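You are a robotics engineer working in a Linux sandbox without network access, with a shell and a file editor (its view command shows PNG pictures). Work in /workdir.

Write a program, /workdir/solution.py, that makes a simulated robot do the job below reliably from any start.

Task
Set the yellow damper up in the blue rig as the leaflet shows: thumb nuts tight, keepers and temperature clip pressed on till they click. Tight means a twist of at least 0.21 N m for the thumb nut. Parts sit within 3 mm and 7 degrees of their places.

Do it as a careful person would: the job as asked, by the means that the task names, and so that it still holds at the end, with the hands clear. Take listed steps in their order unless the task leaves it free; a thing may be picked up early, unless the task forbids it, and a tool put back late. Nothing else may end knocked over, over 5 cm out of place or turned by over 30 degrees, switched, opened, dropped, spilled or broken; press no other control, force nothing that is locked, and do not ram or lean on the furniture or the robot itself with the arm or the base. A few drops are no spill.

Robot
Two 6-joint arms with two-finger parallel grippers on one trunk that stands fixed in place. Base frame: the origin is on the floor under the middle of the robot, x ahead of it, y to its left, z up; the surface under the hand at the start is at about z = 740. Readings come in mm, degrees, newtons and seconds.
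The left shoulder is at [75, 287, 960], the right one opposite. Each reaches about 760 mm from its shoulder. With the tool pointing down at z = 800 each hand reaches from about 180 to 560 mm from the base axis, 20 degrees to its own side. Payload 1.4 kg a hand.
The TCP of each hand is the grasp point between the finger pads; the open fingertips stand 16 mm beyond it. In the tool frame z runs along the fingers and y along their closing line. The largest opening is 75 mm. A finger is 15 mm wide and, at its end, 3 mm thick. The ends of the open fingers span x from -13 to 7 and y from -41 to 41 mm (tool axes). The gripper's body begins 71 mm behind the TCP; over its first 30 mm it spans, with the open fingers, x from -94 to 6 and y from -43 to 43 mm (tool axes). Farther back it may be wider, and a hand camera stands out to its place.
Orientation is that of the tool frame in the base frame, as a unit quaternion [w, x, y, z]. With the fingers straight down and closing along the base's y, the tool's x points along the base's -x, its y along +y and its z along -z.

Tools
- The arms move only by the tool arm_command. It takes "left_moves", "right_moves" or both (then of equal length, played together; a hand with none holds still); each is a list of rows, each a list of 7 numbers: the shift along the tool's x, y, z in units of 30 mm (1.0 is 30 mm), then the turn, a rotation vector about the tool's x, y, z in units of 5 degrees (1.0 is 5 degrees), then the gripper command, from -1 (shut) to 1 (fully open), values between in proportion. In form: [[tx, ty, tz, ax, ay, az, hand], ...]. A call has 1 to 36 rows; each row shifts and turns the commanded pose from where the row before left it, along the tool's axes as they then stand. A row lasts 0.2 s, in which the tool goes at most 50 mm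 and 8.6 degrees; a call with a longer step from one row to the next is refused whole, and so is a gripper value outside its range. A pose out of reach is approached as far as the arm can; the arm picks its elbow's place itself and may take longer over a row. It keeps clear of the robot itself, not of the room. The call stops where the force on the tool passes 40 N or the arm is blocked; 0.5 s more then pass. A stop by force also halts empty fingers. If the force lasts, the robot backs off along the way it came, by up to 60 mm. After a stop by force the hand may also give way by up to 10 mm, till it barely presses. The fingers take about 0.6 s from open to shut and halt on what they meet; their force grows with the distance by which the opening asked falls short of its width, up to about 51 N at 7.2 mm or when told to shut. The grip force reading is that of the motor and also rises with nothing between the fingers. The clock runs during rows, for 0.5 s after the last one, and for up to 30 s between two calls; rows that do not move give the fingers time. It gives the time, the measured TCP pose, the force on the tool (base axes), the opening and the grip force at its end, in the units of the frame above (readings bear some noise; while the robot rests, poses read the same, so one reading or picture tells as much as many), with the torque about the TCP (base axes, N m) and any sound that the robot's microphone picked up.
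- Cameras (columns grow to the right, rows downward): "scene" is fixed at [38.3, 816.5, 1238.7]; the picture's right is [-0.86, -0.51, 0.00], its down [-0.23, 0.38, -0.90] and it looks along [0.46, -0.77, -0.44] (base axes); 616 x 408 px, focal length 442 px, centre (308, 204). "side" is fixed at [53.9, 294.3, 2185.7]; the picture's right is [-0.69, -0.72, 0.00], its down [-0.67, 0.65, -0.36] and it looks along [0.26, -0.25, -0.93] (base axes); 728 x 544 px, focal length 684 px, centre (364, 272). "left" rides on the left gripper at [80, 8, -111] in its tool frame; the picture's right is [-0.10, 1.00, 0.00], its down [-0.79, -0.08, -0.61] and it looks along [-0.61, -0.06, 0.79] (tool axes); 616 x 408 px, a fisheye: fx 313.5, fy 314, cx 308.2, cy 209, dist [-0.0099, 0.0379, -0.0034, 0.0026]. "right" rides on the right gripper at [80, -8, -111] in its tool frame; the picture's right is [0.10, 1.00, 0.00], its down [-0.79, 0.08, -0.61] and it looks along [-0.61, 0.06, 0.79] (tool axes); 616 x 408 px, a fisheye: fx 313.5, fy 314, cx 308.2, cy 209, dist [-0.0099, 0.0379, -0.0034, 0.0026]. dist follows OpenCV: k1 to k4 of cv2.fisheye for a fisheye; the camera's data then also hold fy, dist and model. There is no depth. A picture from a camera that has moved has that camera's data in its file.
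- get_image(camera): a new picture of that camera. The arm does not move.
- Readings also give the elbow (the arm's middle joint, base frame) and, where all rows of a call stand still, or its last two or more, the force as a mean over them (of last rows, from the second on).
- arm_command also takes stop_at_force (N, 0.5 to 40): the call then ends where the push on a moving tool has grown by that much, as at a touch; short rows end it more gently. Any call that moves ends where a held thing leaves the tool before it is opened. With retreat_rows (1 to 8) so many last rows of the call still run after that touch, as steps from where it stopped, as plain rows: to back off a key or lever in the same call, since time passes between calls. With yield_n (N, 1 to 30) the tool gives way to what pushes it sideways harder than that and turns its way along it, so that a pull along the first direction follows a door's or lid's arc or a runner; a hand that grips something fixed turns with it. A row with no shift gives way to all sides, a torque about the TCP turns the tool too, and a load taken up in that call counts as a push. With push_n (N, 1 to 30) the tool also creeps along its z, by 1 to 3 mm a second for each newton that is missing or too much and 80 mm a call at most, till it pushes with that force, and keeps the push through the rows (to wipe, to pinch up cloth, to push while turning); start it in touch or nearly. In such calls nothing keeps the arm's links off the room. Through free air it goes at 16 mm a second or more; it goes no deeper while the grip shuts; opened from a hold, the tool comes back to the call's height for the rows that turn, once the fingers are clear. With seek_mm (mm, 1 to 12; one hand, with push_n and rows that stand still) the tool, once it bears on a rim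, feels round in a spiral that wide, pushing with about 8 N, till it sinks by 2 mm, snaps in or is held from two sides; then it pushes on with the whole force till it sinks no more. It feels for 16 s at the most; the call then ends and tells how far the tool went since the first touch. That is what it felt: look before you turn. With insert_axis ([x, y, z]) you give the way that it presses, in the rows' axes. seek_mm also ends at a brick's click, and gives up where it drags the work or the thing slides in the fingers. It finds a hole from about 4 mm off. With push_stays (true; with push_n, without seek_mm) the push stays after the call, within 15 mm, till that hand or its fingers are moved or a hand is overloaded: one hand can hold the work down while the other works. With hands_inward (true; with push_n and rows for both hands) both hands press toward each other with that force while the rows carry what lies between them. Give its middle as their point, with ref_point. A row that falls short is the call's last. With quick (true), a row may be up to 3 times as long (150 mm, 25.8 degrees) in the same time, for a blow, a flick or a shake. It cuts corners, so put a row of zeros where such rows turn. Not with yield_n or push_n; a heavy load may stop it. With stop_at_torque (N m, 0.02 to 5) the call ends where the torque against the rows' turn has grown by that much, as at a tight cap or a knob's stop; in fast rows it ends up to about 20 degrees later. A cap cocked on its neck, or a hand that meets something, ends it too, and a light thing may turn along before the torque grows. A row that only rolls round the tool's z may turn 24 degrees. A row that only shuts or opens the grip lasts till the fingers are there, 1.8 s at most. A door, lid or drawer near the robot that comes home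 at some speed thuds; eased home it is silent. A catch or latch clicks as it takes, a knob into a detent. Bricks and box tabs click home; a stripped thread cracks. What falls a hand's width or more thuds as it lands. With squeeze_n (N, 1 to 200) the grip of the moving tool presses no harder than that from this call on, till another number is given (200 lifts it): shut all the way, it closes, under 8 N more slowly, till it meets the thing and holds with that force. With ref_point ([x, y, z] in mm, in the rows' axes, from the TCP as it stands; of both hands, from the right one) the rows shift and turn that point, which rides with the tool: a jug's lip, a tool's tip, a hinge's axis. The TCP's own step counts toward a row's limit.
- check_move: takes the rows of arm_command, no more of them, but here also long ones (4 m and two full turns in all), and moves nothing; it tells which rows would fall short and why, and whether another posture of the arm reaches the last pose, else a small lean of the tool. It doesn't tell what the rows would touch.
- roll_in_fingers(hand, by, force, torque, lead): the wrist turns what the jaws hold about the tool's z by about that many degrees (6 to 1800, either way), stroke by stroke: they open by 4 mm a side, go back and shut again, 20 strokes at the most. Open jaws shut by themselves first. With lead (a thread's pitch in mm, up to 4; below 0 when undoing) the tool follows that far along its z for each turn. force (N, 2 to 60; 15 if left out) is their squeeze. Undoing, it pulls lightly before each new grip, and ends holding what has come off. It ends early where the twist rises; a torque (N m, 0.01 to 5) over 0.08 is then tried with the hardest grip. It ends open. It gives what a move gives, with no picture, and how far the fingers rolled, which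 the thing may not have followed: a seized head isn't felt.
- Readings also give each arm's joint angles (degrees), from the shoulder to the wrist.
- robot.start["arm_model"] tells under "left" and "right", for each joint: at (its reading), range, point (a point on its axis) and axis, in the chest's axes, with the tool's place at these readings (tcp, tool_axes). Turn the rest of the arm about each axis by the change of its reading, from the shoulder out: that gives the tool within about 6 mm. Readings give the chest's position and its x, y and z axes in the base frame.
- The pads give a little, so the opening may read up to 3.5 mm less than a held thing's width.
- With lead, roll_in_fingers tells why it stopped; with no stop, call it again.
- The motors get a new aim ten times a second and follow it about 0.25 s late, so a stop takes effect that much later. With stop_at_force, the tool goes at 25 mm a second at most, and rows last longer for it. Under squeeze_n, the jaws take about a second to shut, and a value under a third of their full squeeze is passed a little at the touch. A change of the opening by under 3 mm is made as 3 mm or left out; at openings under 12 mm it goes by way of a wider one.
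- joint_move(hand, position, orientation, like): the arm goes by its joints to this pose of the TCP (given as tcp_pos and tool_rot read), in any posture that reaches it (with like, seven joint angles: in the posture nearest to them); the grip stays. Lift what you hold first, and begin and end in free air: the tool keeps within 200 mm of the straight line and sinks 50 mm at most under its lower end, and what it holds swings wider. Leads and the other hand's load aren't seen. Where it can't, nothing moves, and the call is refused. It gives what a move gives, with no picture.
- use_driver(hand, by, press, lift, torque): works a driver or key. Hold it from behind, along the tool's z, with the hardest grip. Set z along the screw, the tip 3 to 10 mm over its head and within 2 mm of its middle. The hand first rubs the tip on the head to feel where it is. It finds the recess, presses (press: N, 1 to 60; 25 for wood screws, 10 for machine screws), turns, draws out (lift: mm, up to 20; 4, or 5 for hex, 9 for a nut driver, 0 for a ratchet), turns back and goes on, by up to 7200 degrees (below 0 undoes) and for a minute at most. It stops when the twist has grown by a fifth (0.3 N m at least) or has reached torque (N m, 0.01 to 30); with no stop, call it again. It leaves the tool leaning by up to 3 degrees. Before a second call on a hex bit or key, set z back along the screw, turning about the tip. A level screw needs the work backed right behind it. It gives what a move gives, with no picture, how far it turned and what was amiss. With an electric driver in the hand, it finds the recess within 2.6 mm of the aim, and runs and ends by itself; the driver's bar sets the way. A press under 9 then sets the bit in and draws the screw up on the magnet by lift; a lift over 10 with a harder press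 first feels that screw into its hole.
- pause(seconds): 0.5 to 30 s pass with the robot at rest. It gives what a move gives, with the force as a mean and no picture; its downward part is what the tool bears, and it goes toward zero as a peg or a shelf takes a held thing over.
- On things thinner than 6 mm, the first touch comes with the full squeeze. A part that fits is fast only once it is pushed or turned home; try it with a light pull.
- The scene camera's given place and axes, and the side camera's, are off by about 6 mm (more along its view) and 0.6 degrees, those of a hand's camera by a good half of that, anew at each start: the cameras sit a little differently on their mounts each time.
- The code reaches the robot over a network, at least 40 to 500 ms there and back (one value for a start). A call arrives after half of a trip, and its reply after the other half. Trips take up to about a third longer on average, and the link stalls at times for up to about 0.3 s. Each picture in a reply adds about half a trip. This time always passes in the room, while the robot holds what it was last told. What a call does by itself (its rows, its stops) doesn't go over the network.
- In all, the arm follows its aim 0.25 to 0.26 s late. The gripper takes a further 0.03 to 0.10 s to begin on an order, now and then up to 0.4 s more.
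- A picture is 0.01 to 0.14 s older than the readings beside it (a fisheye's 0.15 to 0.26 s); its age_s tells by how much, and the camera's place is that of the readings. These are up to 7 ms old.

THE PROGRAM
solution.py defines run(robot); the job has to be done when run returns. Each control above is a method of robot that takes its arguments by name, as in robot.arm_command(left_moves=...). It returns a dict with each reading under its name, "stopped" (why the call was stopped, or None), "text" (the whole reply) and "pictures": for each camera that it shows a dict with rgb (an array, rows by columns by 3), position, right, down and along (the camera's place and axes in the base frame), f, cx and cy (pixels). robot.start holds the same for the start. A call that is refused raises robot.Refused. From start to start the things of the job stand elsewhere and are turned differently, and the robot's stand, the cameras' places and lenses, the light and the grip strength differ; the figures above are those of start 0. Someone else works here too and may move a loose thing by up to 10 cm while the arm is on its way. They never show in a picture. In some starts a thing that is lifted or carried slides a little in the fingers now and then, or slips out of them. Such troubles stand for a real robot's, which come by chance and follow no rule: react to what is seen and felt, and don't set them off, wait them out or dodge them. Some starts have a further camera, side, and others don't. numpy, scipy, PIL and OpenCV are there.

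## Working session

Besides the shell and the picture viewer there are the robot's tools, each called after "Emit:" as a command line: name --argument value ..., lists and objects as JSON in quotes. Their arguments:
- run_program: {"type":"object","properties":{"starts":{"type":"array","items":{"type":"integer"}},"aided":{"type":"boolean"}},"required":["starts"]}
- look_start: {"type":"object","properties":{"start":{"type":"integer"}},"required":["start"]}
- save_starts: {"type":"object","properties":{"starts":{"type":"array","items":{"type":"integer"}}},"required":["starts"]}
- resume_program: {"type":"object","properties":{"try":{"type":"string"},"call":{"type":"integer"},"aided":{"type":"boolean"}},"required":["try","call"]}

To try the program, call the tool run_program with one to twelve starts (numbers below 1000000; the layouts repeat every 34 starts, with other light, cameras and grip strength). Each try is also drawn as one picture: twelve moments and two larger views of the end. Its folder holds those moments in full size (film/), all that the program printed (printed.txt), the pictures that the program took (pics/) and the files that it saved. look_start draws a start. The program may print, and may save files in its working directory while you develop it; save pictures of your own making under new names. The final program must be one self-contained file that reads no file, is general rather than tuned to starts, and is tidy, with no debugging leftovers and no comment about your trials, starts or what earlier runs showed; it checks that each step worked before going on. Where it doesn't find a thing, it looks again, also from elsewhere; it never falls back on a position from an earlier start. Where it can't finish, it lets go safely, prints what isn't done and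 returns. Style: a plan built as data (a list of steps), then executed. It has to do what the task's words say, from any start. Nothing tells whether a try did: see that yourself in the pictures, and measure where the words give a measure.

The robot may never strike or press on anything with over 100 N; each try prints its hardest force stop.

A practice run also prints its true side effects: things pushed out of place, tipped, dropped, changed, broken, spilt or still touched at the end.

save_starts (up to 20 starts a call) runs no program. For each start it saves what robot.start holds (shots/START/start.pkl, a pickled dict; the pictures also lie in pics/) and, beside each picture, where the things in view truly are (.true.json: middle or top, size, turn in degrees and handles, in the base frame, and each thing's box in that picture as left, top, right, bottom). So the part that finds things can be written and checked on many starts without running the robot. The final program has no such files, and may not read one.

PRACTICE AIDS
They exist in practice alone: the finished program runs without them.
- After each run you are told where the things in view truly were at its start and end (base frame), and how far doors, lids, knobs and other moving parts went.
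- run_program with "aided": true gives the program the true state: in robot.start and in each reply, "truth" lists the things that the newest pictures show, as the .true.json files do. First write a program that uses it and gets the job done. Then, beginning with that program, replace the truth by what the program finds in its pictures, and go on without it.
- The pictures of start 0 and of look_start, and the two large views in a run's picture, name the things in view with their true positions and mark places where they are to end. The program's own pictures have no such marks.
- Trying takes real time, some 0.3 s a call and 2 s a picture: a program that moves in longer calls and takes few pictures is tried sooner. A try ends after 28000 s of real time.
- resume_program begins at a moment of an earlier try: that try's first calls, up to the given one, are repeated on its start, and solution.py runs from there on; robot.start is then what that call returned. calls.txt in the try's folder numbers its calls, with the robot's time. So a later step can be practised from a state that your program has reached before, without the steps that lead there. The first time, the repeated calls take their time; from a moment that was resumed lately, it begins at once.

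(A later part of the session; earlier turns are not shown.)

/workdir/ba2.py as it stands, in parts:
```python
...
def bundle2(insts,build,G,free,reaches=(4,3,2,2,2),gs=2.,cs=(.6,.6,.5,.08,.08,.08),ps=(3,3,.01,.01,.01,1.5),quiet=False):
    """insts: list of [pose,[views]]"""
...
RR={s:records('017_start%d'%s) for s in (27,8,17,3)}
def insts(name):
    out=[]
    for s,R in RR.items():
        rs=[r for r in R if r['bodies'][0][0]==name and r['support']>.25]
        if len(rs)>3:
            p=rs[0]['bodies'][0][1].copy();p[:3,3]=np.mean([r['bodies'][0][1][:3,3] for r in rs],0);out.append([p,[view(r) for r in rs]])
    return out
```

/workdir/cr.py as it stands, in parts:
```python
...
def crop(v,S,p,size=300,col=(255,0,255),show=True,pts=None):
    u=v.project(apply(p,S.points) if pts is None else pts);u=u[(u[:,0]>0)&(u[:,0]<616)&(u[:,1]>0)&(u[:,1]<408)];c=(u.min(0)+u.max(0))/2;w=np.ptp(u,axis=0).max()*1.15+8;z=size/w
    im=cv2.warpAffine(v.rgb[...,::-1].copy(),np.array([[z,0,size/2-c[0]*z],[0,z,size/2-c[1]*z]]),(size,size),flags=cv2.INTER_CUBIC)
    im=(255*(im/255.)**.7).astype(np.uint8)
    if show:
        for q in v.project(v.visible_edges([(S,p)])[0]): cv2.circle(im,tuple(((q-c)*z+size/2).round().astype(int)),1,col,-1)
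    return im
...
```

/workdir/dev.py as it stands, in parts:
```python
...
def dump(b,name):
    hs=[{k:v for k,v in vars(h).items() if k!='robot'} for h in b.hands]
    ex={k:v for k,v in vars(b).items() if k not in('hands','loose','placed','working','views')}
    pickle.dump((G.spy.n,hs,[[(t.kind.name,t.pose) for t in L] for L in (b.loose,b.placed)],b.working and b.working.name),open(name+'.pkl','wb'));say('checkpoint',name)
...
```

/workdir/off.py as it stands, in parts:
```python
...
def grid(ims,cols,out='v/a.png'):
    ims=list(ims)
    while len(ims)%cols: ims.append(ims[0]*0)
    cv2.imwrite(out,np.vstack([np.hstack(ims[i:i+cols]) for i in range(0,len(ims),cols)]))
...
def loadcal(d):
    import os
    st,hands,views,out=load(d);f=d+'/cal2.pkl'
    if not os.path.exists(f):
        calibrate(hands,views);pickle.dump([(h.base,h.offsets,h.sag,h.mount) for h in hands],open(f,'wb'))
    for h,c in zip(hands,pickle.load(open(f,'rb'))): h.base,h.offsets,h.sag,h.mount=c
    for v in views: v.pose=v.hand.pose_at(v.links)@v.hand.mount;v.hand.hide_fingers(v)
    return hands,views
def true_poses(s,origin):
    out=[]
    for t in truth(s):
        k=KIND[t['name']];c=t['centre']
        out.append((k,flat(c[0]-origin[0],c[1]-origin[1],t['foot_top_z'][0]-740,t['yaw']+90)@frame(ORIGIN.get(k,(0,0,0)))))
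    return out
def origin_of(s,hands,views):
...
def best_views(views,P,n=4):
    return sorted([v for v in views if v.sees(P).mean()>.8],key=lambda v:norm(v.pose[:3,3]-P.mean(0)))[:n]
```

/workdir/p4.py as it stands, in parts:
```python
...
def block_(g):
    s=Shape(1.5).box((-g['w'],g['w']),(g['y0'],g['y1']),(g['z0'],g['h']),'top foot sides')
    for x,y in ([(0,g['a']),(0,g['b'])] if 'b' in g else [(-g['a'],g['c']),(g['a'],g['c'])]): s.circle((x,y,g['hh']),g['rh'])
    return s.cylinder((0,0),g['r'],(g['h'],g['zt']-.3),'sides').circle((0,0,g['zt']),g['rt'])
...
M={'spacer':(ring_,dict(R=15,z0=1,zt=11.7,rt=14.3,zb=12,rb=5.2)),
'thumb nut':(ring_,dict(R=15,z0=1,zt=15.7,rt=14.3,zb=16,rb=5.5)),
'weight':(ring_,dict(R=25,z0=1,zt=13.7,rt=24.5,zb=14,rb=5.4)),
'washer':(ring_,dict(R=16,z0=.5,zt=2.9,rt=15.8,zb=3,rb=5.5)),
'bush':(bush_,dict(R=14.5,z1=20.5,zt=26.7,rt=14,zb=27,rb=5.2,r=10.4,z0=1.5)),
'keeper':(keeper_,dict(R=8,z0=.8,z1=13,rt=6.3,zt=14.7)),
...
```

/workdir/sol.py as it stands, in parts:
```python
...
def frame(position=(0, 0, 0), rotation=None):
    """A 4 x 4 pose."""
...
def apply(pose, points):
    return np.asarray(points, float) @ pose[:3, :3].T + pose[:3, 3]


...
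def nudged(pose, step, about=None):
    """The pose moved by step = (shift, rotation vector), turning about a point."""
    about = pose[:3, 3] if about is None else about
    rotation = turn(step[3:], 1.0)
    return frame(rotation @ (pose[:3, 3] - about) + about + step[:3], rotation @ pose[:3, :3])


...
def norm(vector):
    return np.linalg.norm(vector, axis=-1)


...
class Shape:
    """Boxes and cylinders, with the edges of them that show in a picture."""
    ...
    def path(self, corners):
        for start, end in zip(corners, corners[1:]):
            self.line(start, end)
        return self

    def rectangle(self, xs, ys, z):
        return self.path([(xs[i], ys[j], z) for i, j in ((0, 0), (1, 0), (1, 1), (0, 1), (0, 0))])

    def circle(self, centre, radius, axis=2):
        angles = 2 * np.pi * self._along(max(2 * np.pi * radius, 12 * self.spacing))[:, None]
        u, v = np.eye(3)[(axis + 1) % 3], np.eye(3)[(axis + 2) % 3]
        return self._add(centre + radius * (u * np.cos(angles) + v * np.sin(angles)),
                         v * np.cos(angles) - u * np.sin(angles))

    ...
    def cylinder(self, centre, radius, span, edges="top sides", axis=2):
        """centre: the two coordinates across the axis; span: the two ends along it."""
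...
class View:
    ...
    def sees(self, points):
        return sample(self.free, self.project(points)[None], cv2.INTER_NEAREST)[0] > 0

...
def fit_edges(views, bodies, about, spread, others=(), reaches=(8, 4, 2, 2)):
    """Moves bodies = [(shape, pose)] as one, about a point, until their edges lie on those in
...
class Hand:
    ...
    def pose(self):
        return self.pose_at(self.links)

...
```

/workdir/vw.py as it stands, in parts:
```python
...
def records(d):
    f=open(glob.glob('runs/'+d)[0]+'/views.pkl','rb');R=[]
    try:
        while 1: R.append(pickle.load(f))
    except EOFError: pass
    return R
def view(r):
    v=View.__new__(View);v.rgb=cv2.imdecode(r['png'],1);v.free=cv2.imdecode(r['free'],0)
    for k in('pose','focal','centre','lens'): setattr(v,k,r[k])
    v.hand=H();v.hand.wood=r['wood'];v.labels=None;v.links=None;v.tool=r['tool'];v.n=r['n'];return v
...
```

View /workdir/v/a.png

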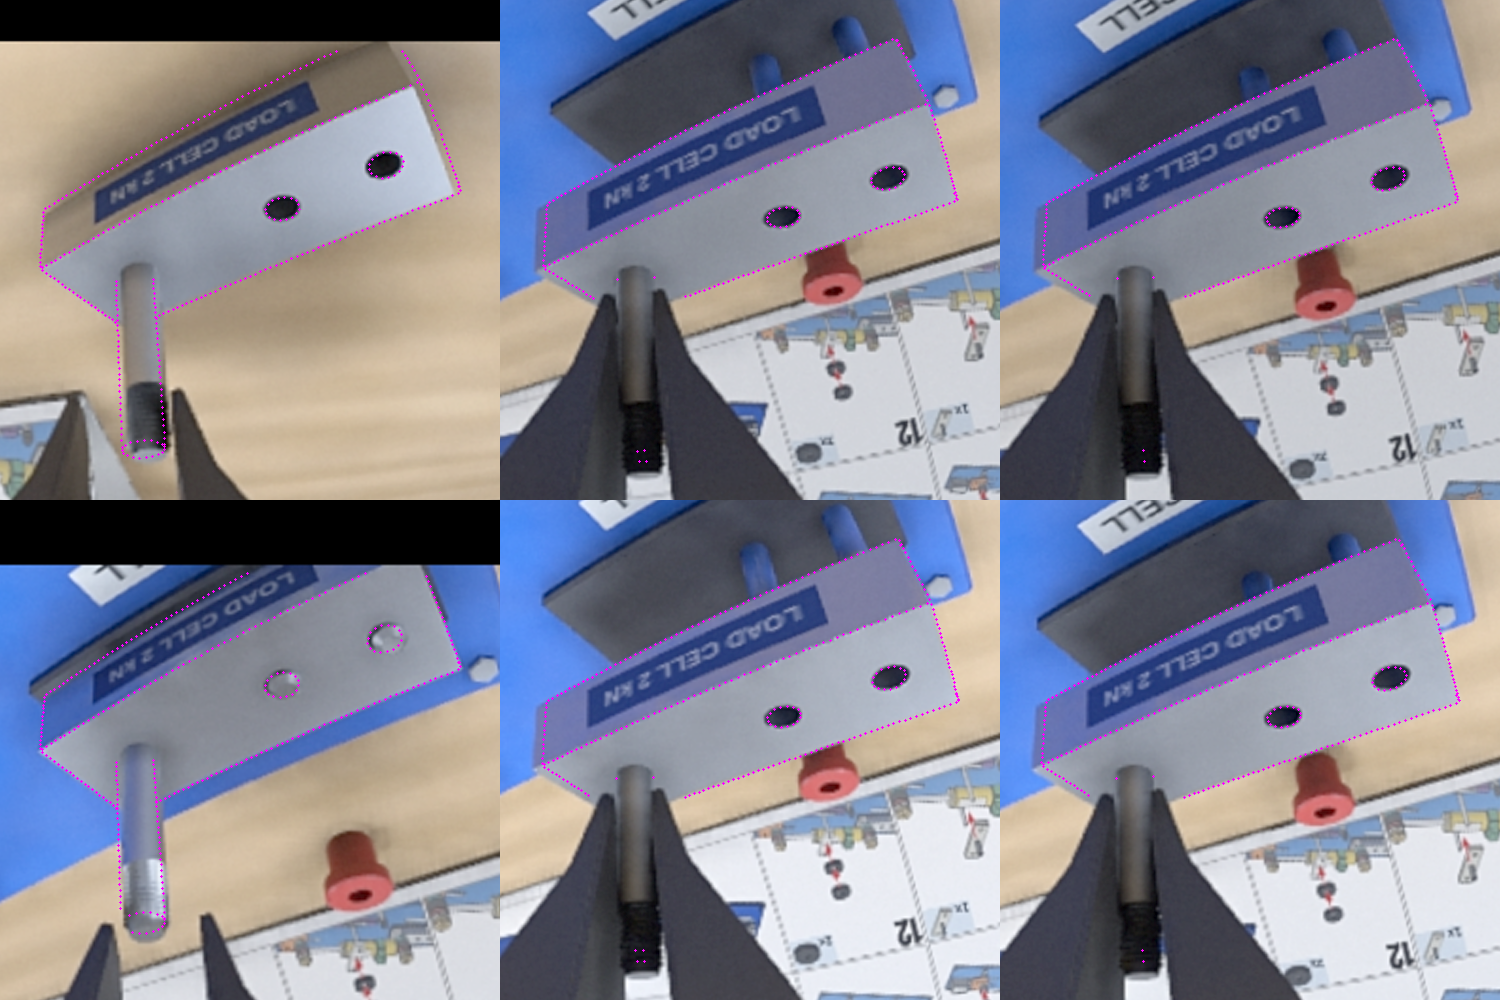

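```bash
cd /workdir && cat > p5.py <<'E'
from p4 import *
I=[]
for d,ns in (('014_start0',(60,70,75,87)),('013_start0',(60,78,81,97))):
    for r in records(d):
        if r['n'] in ns and r['bodies'][0][0]=='load cell':
            v=view(r);p=r['bodies'][0][1];S=block_(M['load cell'][1]);f=fit_edges([v],[(S,p)],apply(p,(0,33,10)),(3,3,3,1,1,1));I.append([nudged(p,f.step,apply(p,(0,33,10))),[v]])
G=M['load cell'][1]
G,VP=bundle2(I,block_,G,[k for k in G if k not in('w','zt')],reaches=(6,5,4,3,2,2,2),ps=(3,3,3,1,1,1))
ims=[crop(v,block_(G),p,375) for v,p in VP[:4]]
I=[]
for d in sorted(glob.glob('runs/008*')):
    s=int(d.split('start')[1]);hands,views=loadcal(d);T=true_poses(s,origin_of(s,0,0))
    p=[p for k,p in T if k=='load cell'][0];vs=best_views(views,apply(p,S.points[::5]),4);I.append([p,vs])
G,VP=bundle2(I,block_,G,list(G),ps=(1,1,.01,.01,.01,.5))
for k in ('crosshead','saddle','temperature clip'):
    print(k,end=': ');G,VP=bundle2(insts(k),M[k][0],M[k][1],list(M[k][1]),ps=(3,3,.01,.01,.01,1.5) if 'clip' not in k else (3,3,1,.01,.01,1.5))
    for i in np.linspace(0,len(VP)-1,4).astype(int): ims.append(crop(VP[i][0],M[k][0](G),VP[i][1],375))
grid(ims,4)
E
OMP_NUM_THREADS=1 python p5.py
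```

```text
sup 0.65 cam rms [0.07 0.07 0.05] y0=-17.91(0.23) y1=79.62(0.24) z0=-0.71(0.39) h=19.15(0.26) a=40.80(0.17) b=66.70(0.22) hh=19.21(0.26) rh=4.17(0.05) r=4.85(0.06) rt=3.75(0.16)
sup 0.61 cam rms [0.22 0.31 0.37] w=18.11(0.04) y0=-17.90(0.10) y1=80.42(0.12) z0=0.61(0.27) h=19.85(0.24) a=41.23(0.15) b=67.32(0.16) hh=19.99(0.26) rh=3.76(0.06) r=4.80(0.05) zt=70.43(0.27) rt=4.16(0.14)
crosshead: sup 0.66 cam rms [0.55 0.64 0.61] w=27.98(0.04) y0=-41.89(0.09) y1=16.98(0.07) z0=-0.43(0.19) h=19.33(0.17) a=17.01(0.06) c=-27.96(0.09) hh=19.36(0.18) rh=4.16(0.04) r=4.90(0.02) zt=70.53(0.15) rt=3.82(0.07)
saddle: sup 0.62 cam rms [0.61 0.62 0.39] w=46.04(0.07) y0=-13.07(0.08) y1=12.98(0.08) z0=-0.53(0.22) h=10.88(0.20) a=34.06(0.08) c=-0.03(0.09) hh=10.97(0.21) rh=4.46(0.05) r=4.91(0.04) zt=44.26(0.20) rt=3.53(0.09)
temperature clip: sup 0.54 cam rms [0.42 0.56 0.31] d=9.34(0.03) o=22.66(0.04) i=18.94(0.04) z1=25.79(0.08) z2=29.98(0.08) b=11.92(0.05) e=8.29(0.06) z3=47.33(0.10)
```

View /workdir/v/a.png

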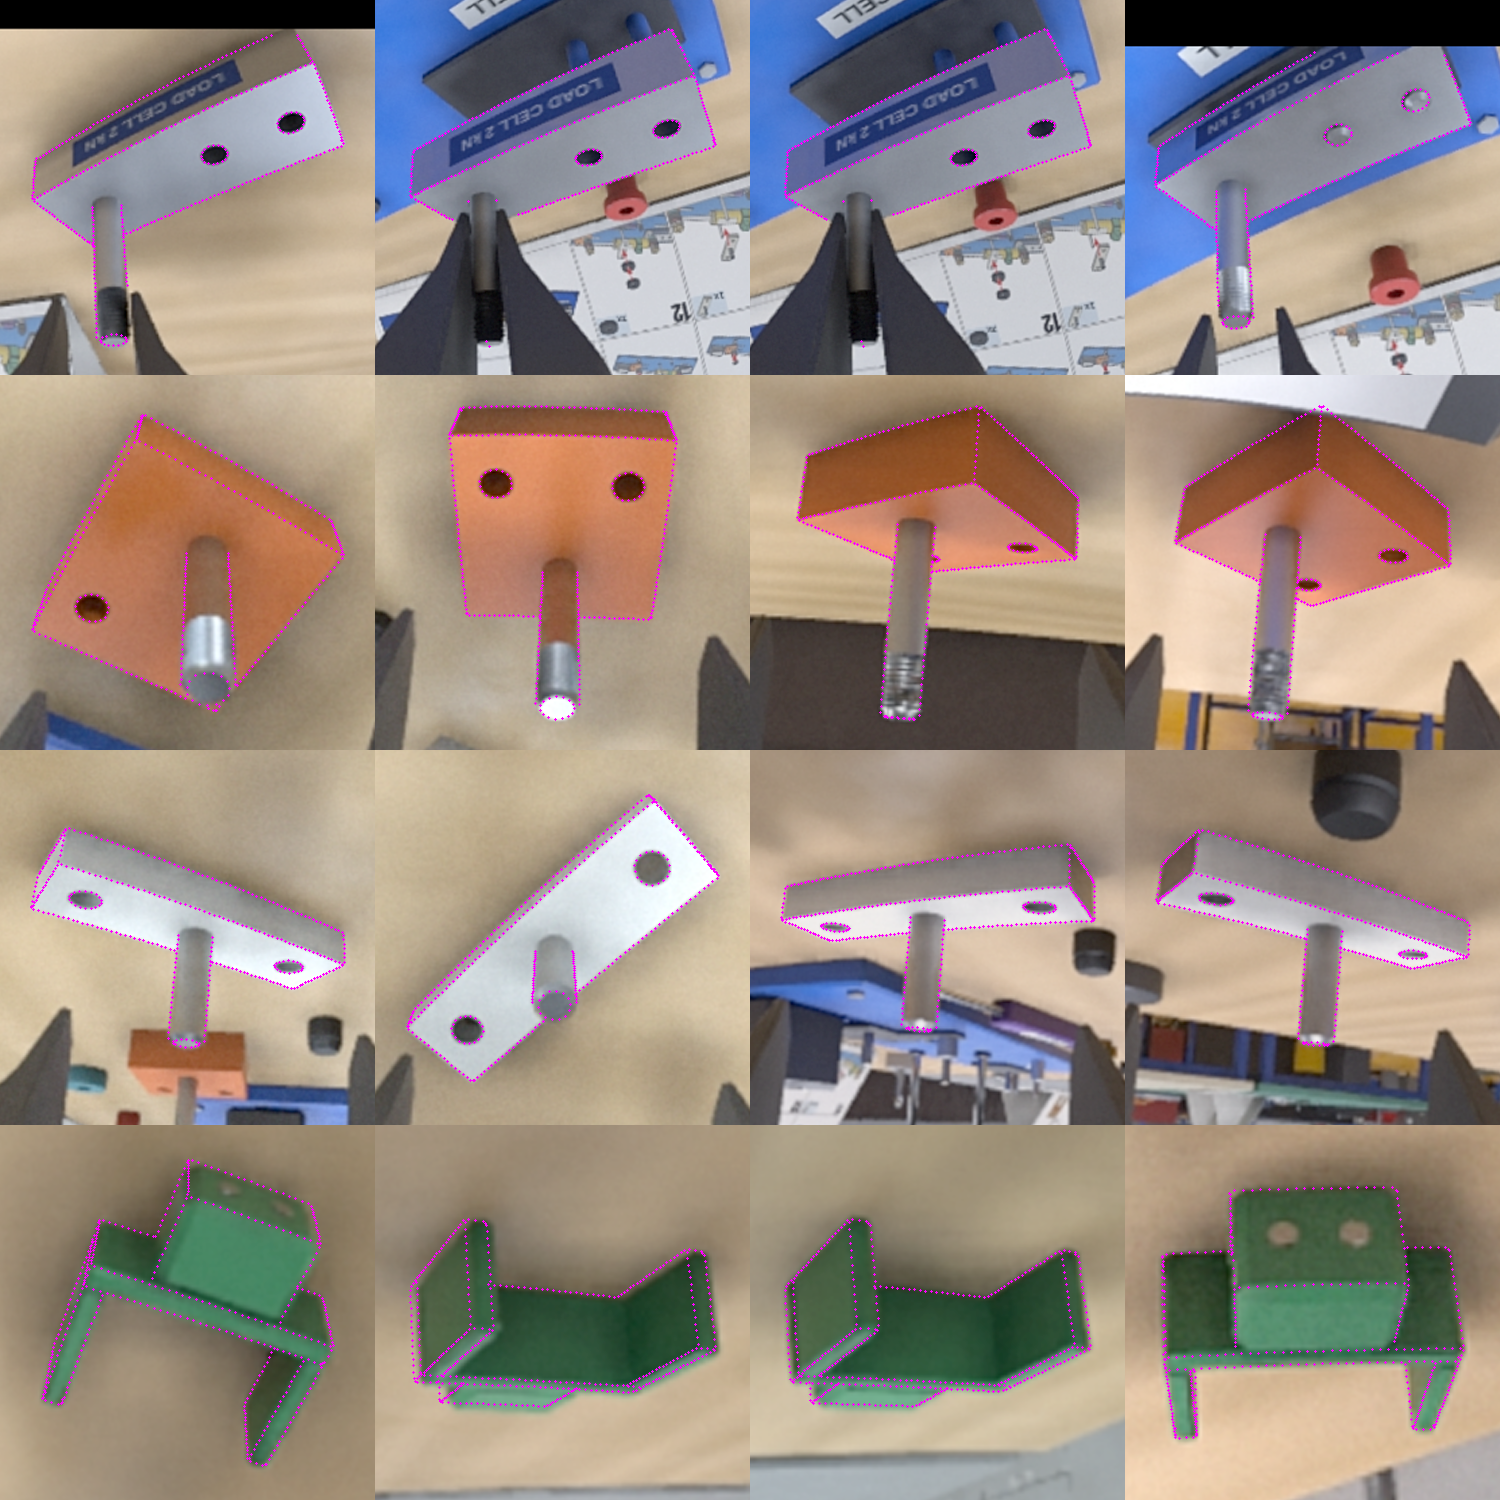

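```bash
cd /workdir && cat > p6.py <<'E'
from p4 import *
def rig_(g):
    rig = Shape(2.5).box((g['x0'],g['x1']),(g['y0'],g['y1']),(g['z0'],g['z1']),"top foot")
    rig.box((-86,56),(-241,245),(0,13.3),"")
    rig.box((-g['pw'],g['pw']),(g['p0'],g['p1']),(12,g['pz']),"top")
    rig.box((-g['cw'],g['cw']),(g['c0'],g['c1']),(12,g['cz']),"top")
    rig.box((g['ax'],-31),(g['a0'],g['a1']),(12,g['az']-.1),"")
    rig.path([(-33,g['a0'],g['az']),(g['ax'],g['a0'],g['az']),(g['ax'],g['a1'],g['az']),(-33,g['a1'],g['az'])])
    rig.box((-28, 28), (-243, -163), (12, 61.5), "")
    rig.rectangle((g['lx0'],g['lx1']),(g['ly0'],g['ly1']),g['lz']).rectangle((-g['mx'],g['mx']),(g['my0'],g['my1']),g['mz'])
    rig.spacing = 1.2
    for x, y in itertools.product((g['bx0'],g['bx1']),(g['by0'],g['by1'])): rig.circle((x, y,g['bz']),g['br'])
    for dowel in ((0,g['d0']),(0,g['d1']),(17,g['d2']),(-17,g['d2'])): rig.cylinder(dowel,g['dr'],(19,g['dz']-.3),"sides").circle((*dowel,g['dz']),g['dt'])
    for post in ((34,g['qy']),(-34,g['qy'])): rig.cylinder(post,g['qr'],(19,g['qz']-.3),"sides").circle((*post,g['qz']),g['qt']).cylinder(post,g['kr'],(12,g['kz']),"top")
    for stud in ((g['sx'],g['s0']),(g['sx'],g['s1'])): rig.cylinder(stud,g['sr'],(14,g['sz']),"top sides").cylinder(stud,g['tr'],(g['sz'],g['tz']),"top sides")
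    return rig
G=dict(x0=-88,x1=58,y0=-243,y1=247.4,z0=2,z1=12,pw=22.4,p0=125.7,p1=230.4,pz=18,cw=31.4,c0=-150.2,c1=-81.7,cz=18.3,ax=-75.3,a0=-118.1,a1=-97.7,az=18.4,lx0=-40.1,lx1=-27.6,ly0=156.8,ly1=217.3,lz=14.3,mx=15.3,my0=-233.1,my1=-172.5,mz=62.4,bx0=-75.9,bx1=46.3,by0=-230.9,by1=235.2,bz=16.6,br=4.1,d0=214,d1=188,d2=-131,dr=3.9,dz=41.3,dt=3.5,qy=27,qr=3.9,qz=100.6,qt=3.5,kr=8.1,kz=18,sx=-66,s0=92,s1=-108,sr=6.7,sz=33,tr=2.5,tz=50.3)
I=[]
for s,R in RR.items():
    vs=[view(r) for r in R];out=[]
    for v in vs:
        f=fit_edges([v],[(RIG,frame())],v.pose[:3,3],(1,1,1,.2,.2,.2),reaches=(4,2))
        if f.count>500 and f.support>.4 and np.sort(norm(RIG.points-v.pose[:3,3])[v.sees(RIG.points)])[150]<200: out.append(v)
    I.append([frame(),out[:14]]);print(len(out))
G,VP=bundle2(I,rig_,G,list(G),reaches=(4,3,2,2,2),ps=(.3,.3,.01,.01,.01,.1),cs=(.7,.7,.6,.2,.2,.2))
pickle.dump(G,open('v/G2.pkl','wb'))
ims=[];S=rig_(G)
for c in ((0,200,30),(-66,92,35),(34,27,90),(-30,-120,30)):
    b=sorted([vp for vp in VP if vp[0].sees(np.array([c],float))[0]],key=lambda vp:norm(vp[0].pose[:3,3]-c))
    for v,p in b[0:6:2]: ims.append(crop(v,S,p,375,pts=c+np.random.default_rng(0).normal(size=(50,3))*(13 if c[1]<0 or c[1]>150 else 7)))
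grid([ims[i*3+j] for j in range(3) for i in range(4)],4)
E
OMP_NUM_THREADS=1 python p6.py
```

```text
7
7
5
5
sup 0.66 cam rms [0.62 0.46 0.48] x0=-87.97(0.06) x1=58.33(0.08) y0=-242.47(0.53) y1=248.03(0.21) z0=1.08(0.14) z1=11.23(0.14) pw=22.19(0.04) p0=126.99(0.21) p1=231.07(0.22) pz=17.92(0.13) cw=31.58(0.10) c0=-154.64(0.68) c1=-81.96(0.31) cz=17.70(0.14) ax=-75.29(0.19) a0=-119.95(0.62) a1=-97.63(0.31) az=17.98(0.16) lx0=-40.11(0.07) lx1=-27.84(0.07) ly0=157.68(0.26) ly1=218.10(0.24) lz=13.59(0.14) mx=15.25(0.11) my0=-232.58(0.92) my1=-169.56(1.04) mz=62.04(0.15) bx0=-76.20(0.12) bx1=46.21(0.18) by0=-229.95(0.58) by1=236.02(0.23) bz=15.95(0.15) br=4.44(0.06) d0=215.05(0.21) d1=188.97(0.20) d2=-130.39(0.31) dr=3.95(0.03) dz=41.08(0.14) dt=3.99(0.07) qy=27.29(0.21) qr=3.50(0.02) qz=100.11(0.14) qt=3.93(0.25) kr=7.89(0.05) kz=17.85(0.13) sx=-65.92(0.05) s0=92.72(0.21) s1=-107.63(0.30) sr=6.95(0.03) sz=32.56(0.14) tr=2.92(0.03) tz=49.73(0.14)
```

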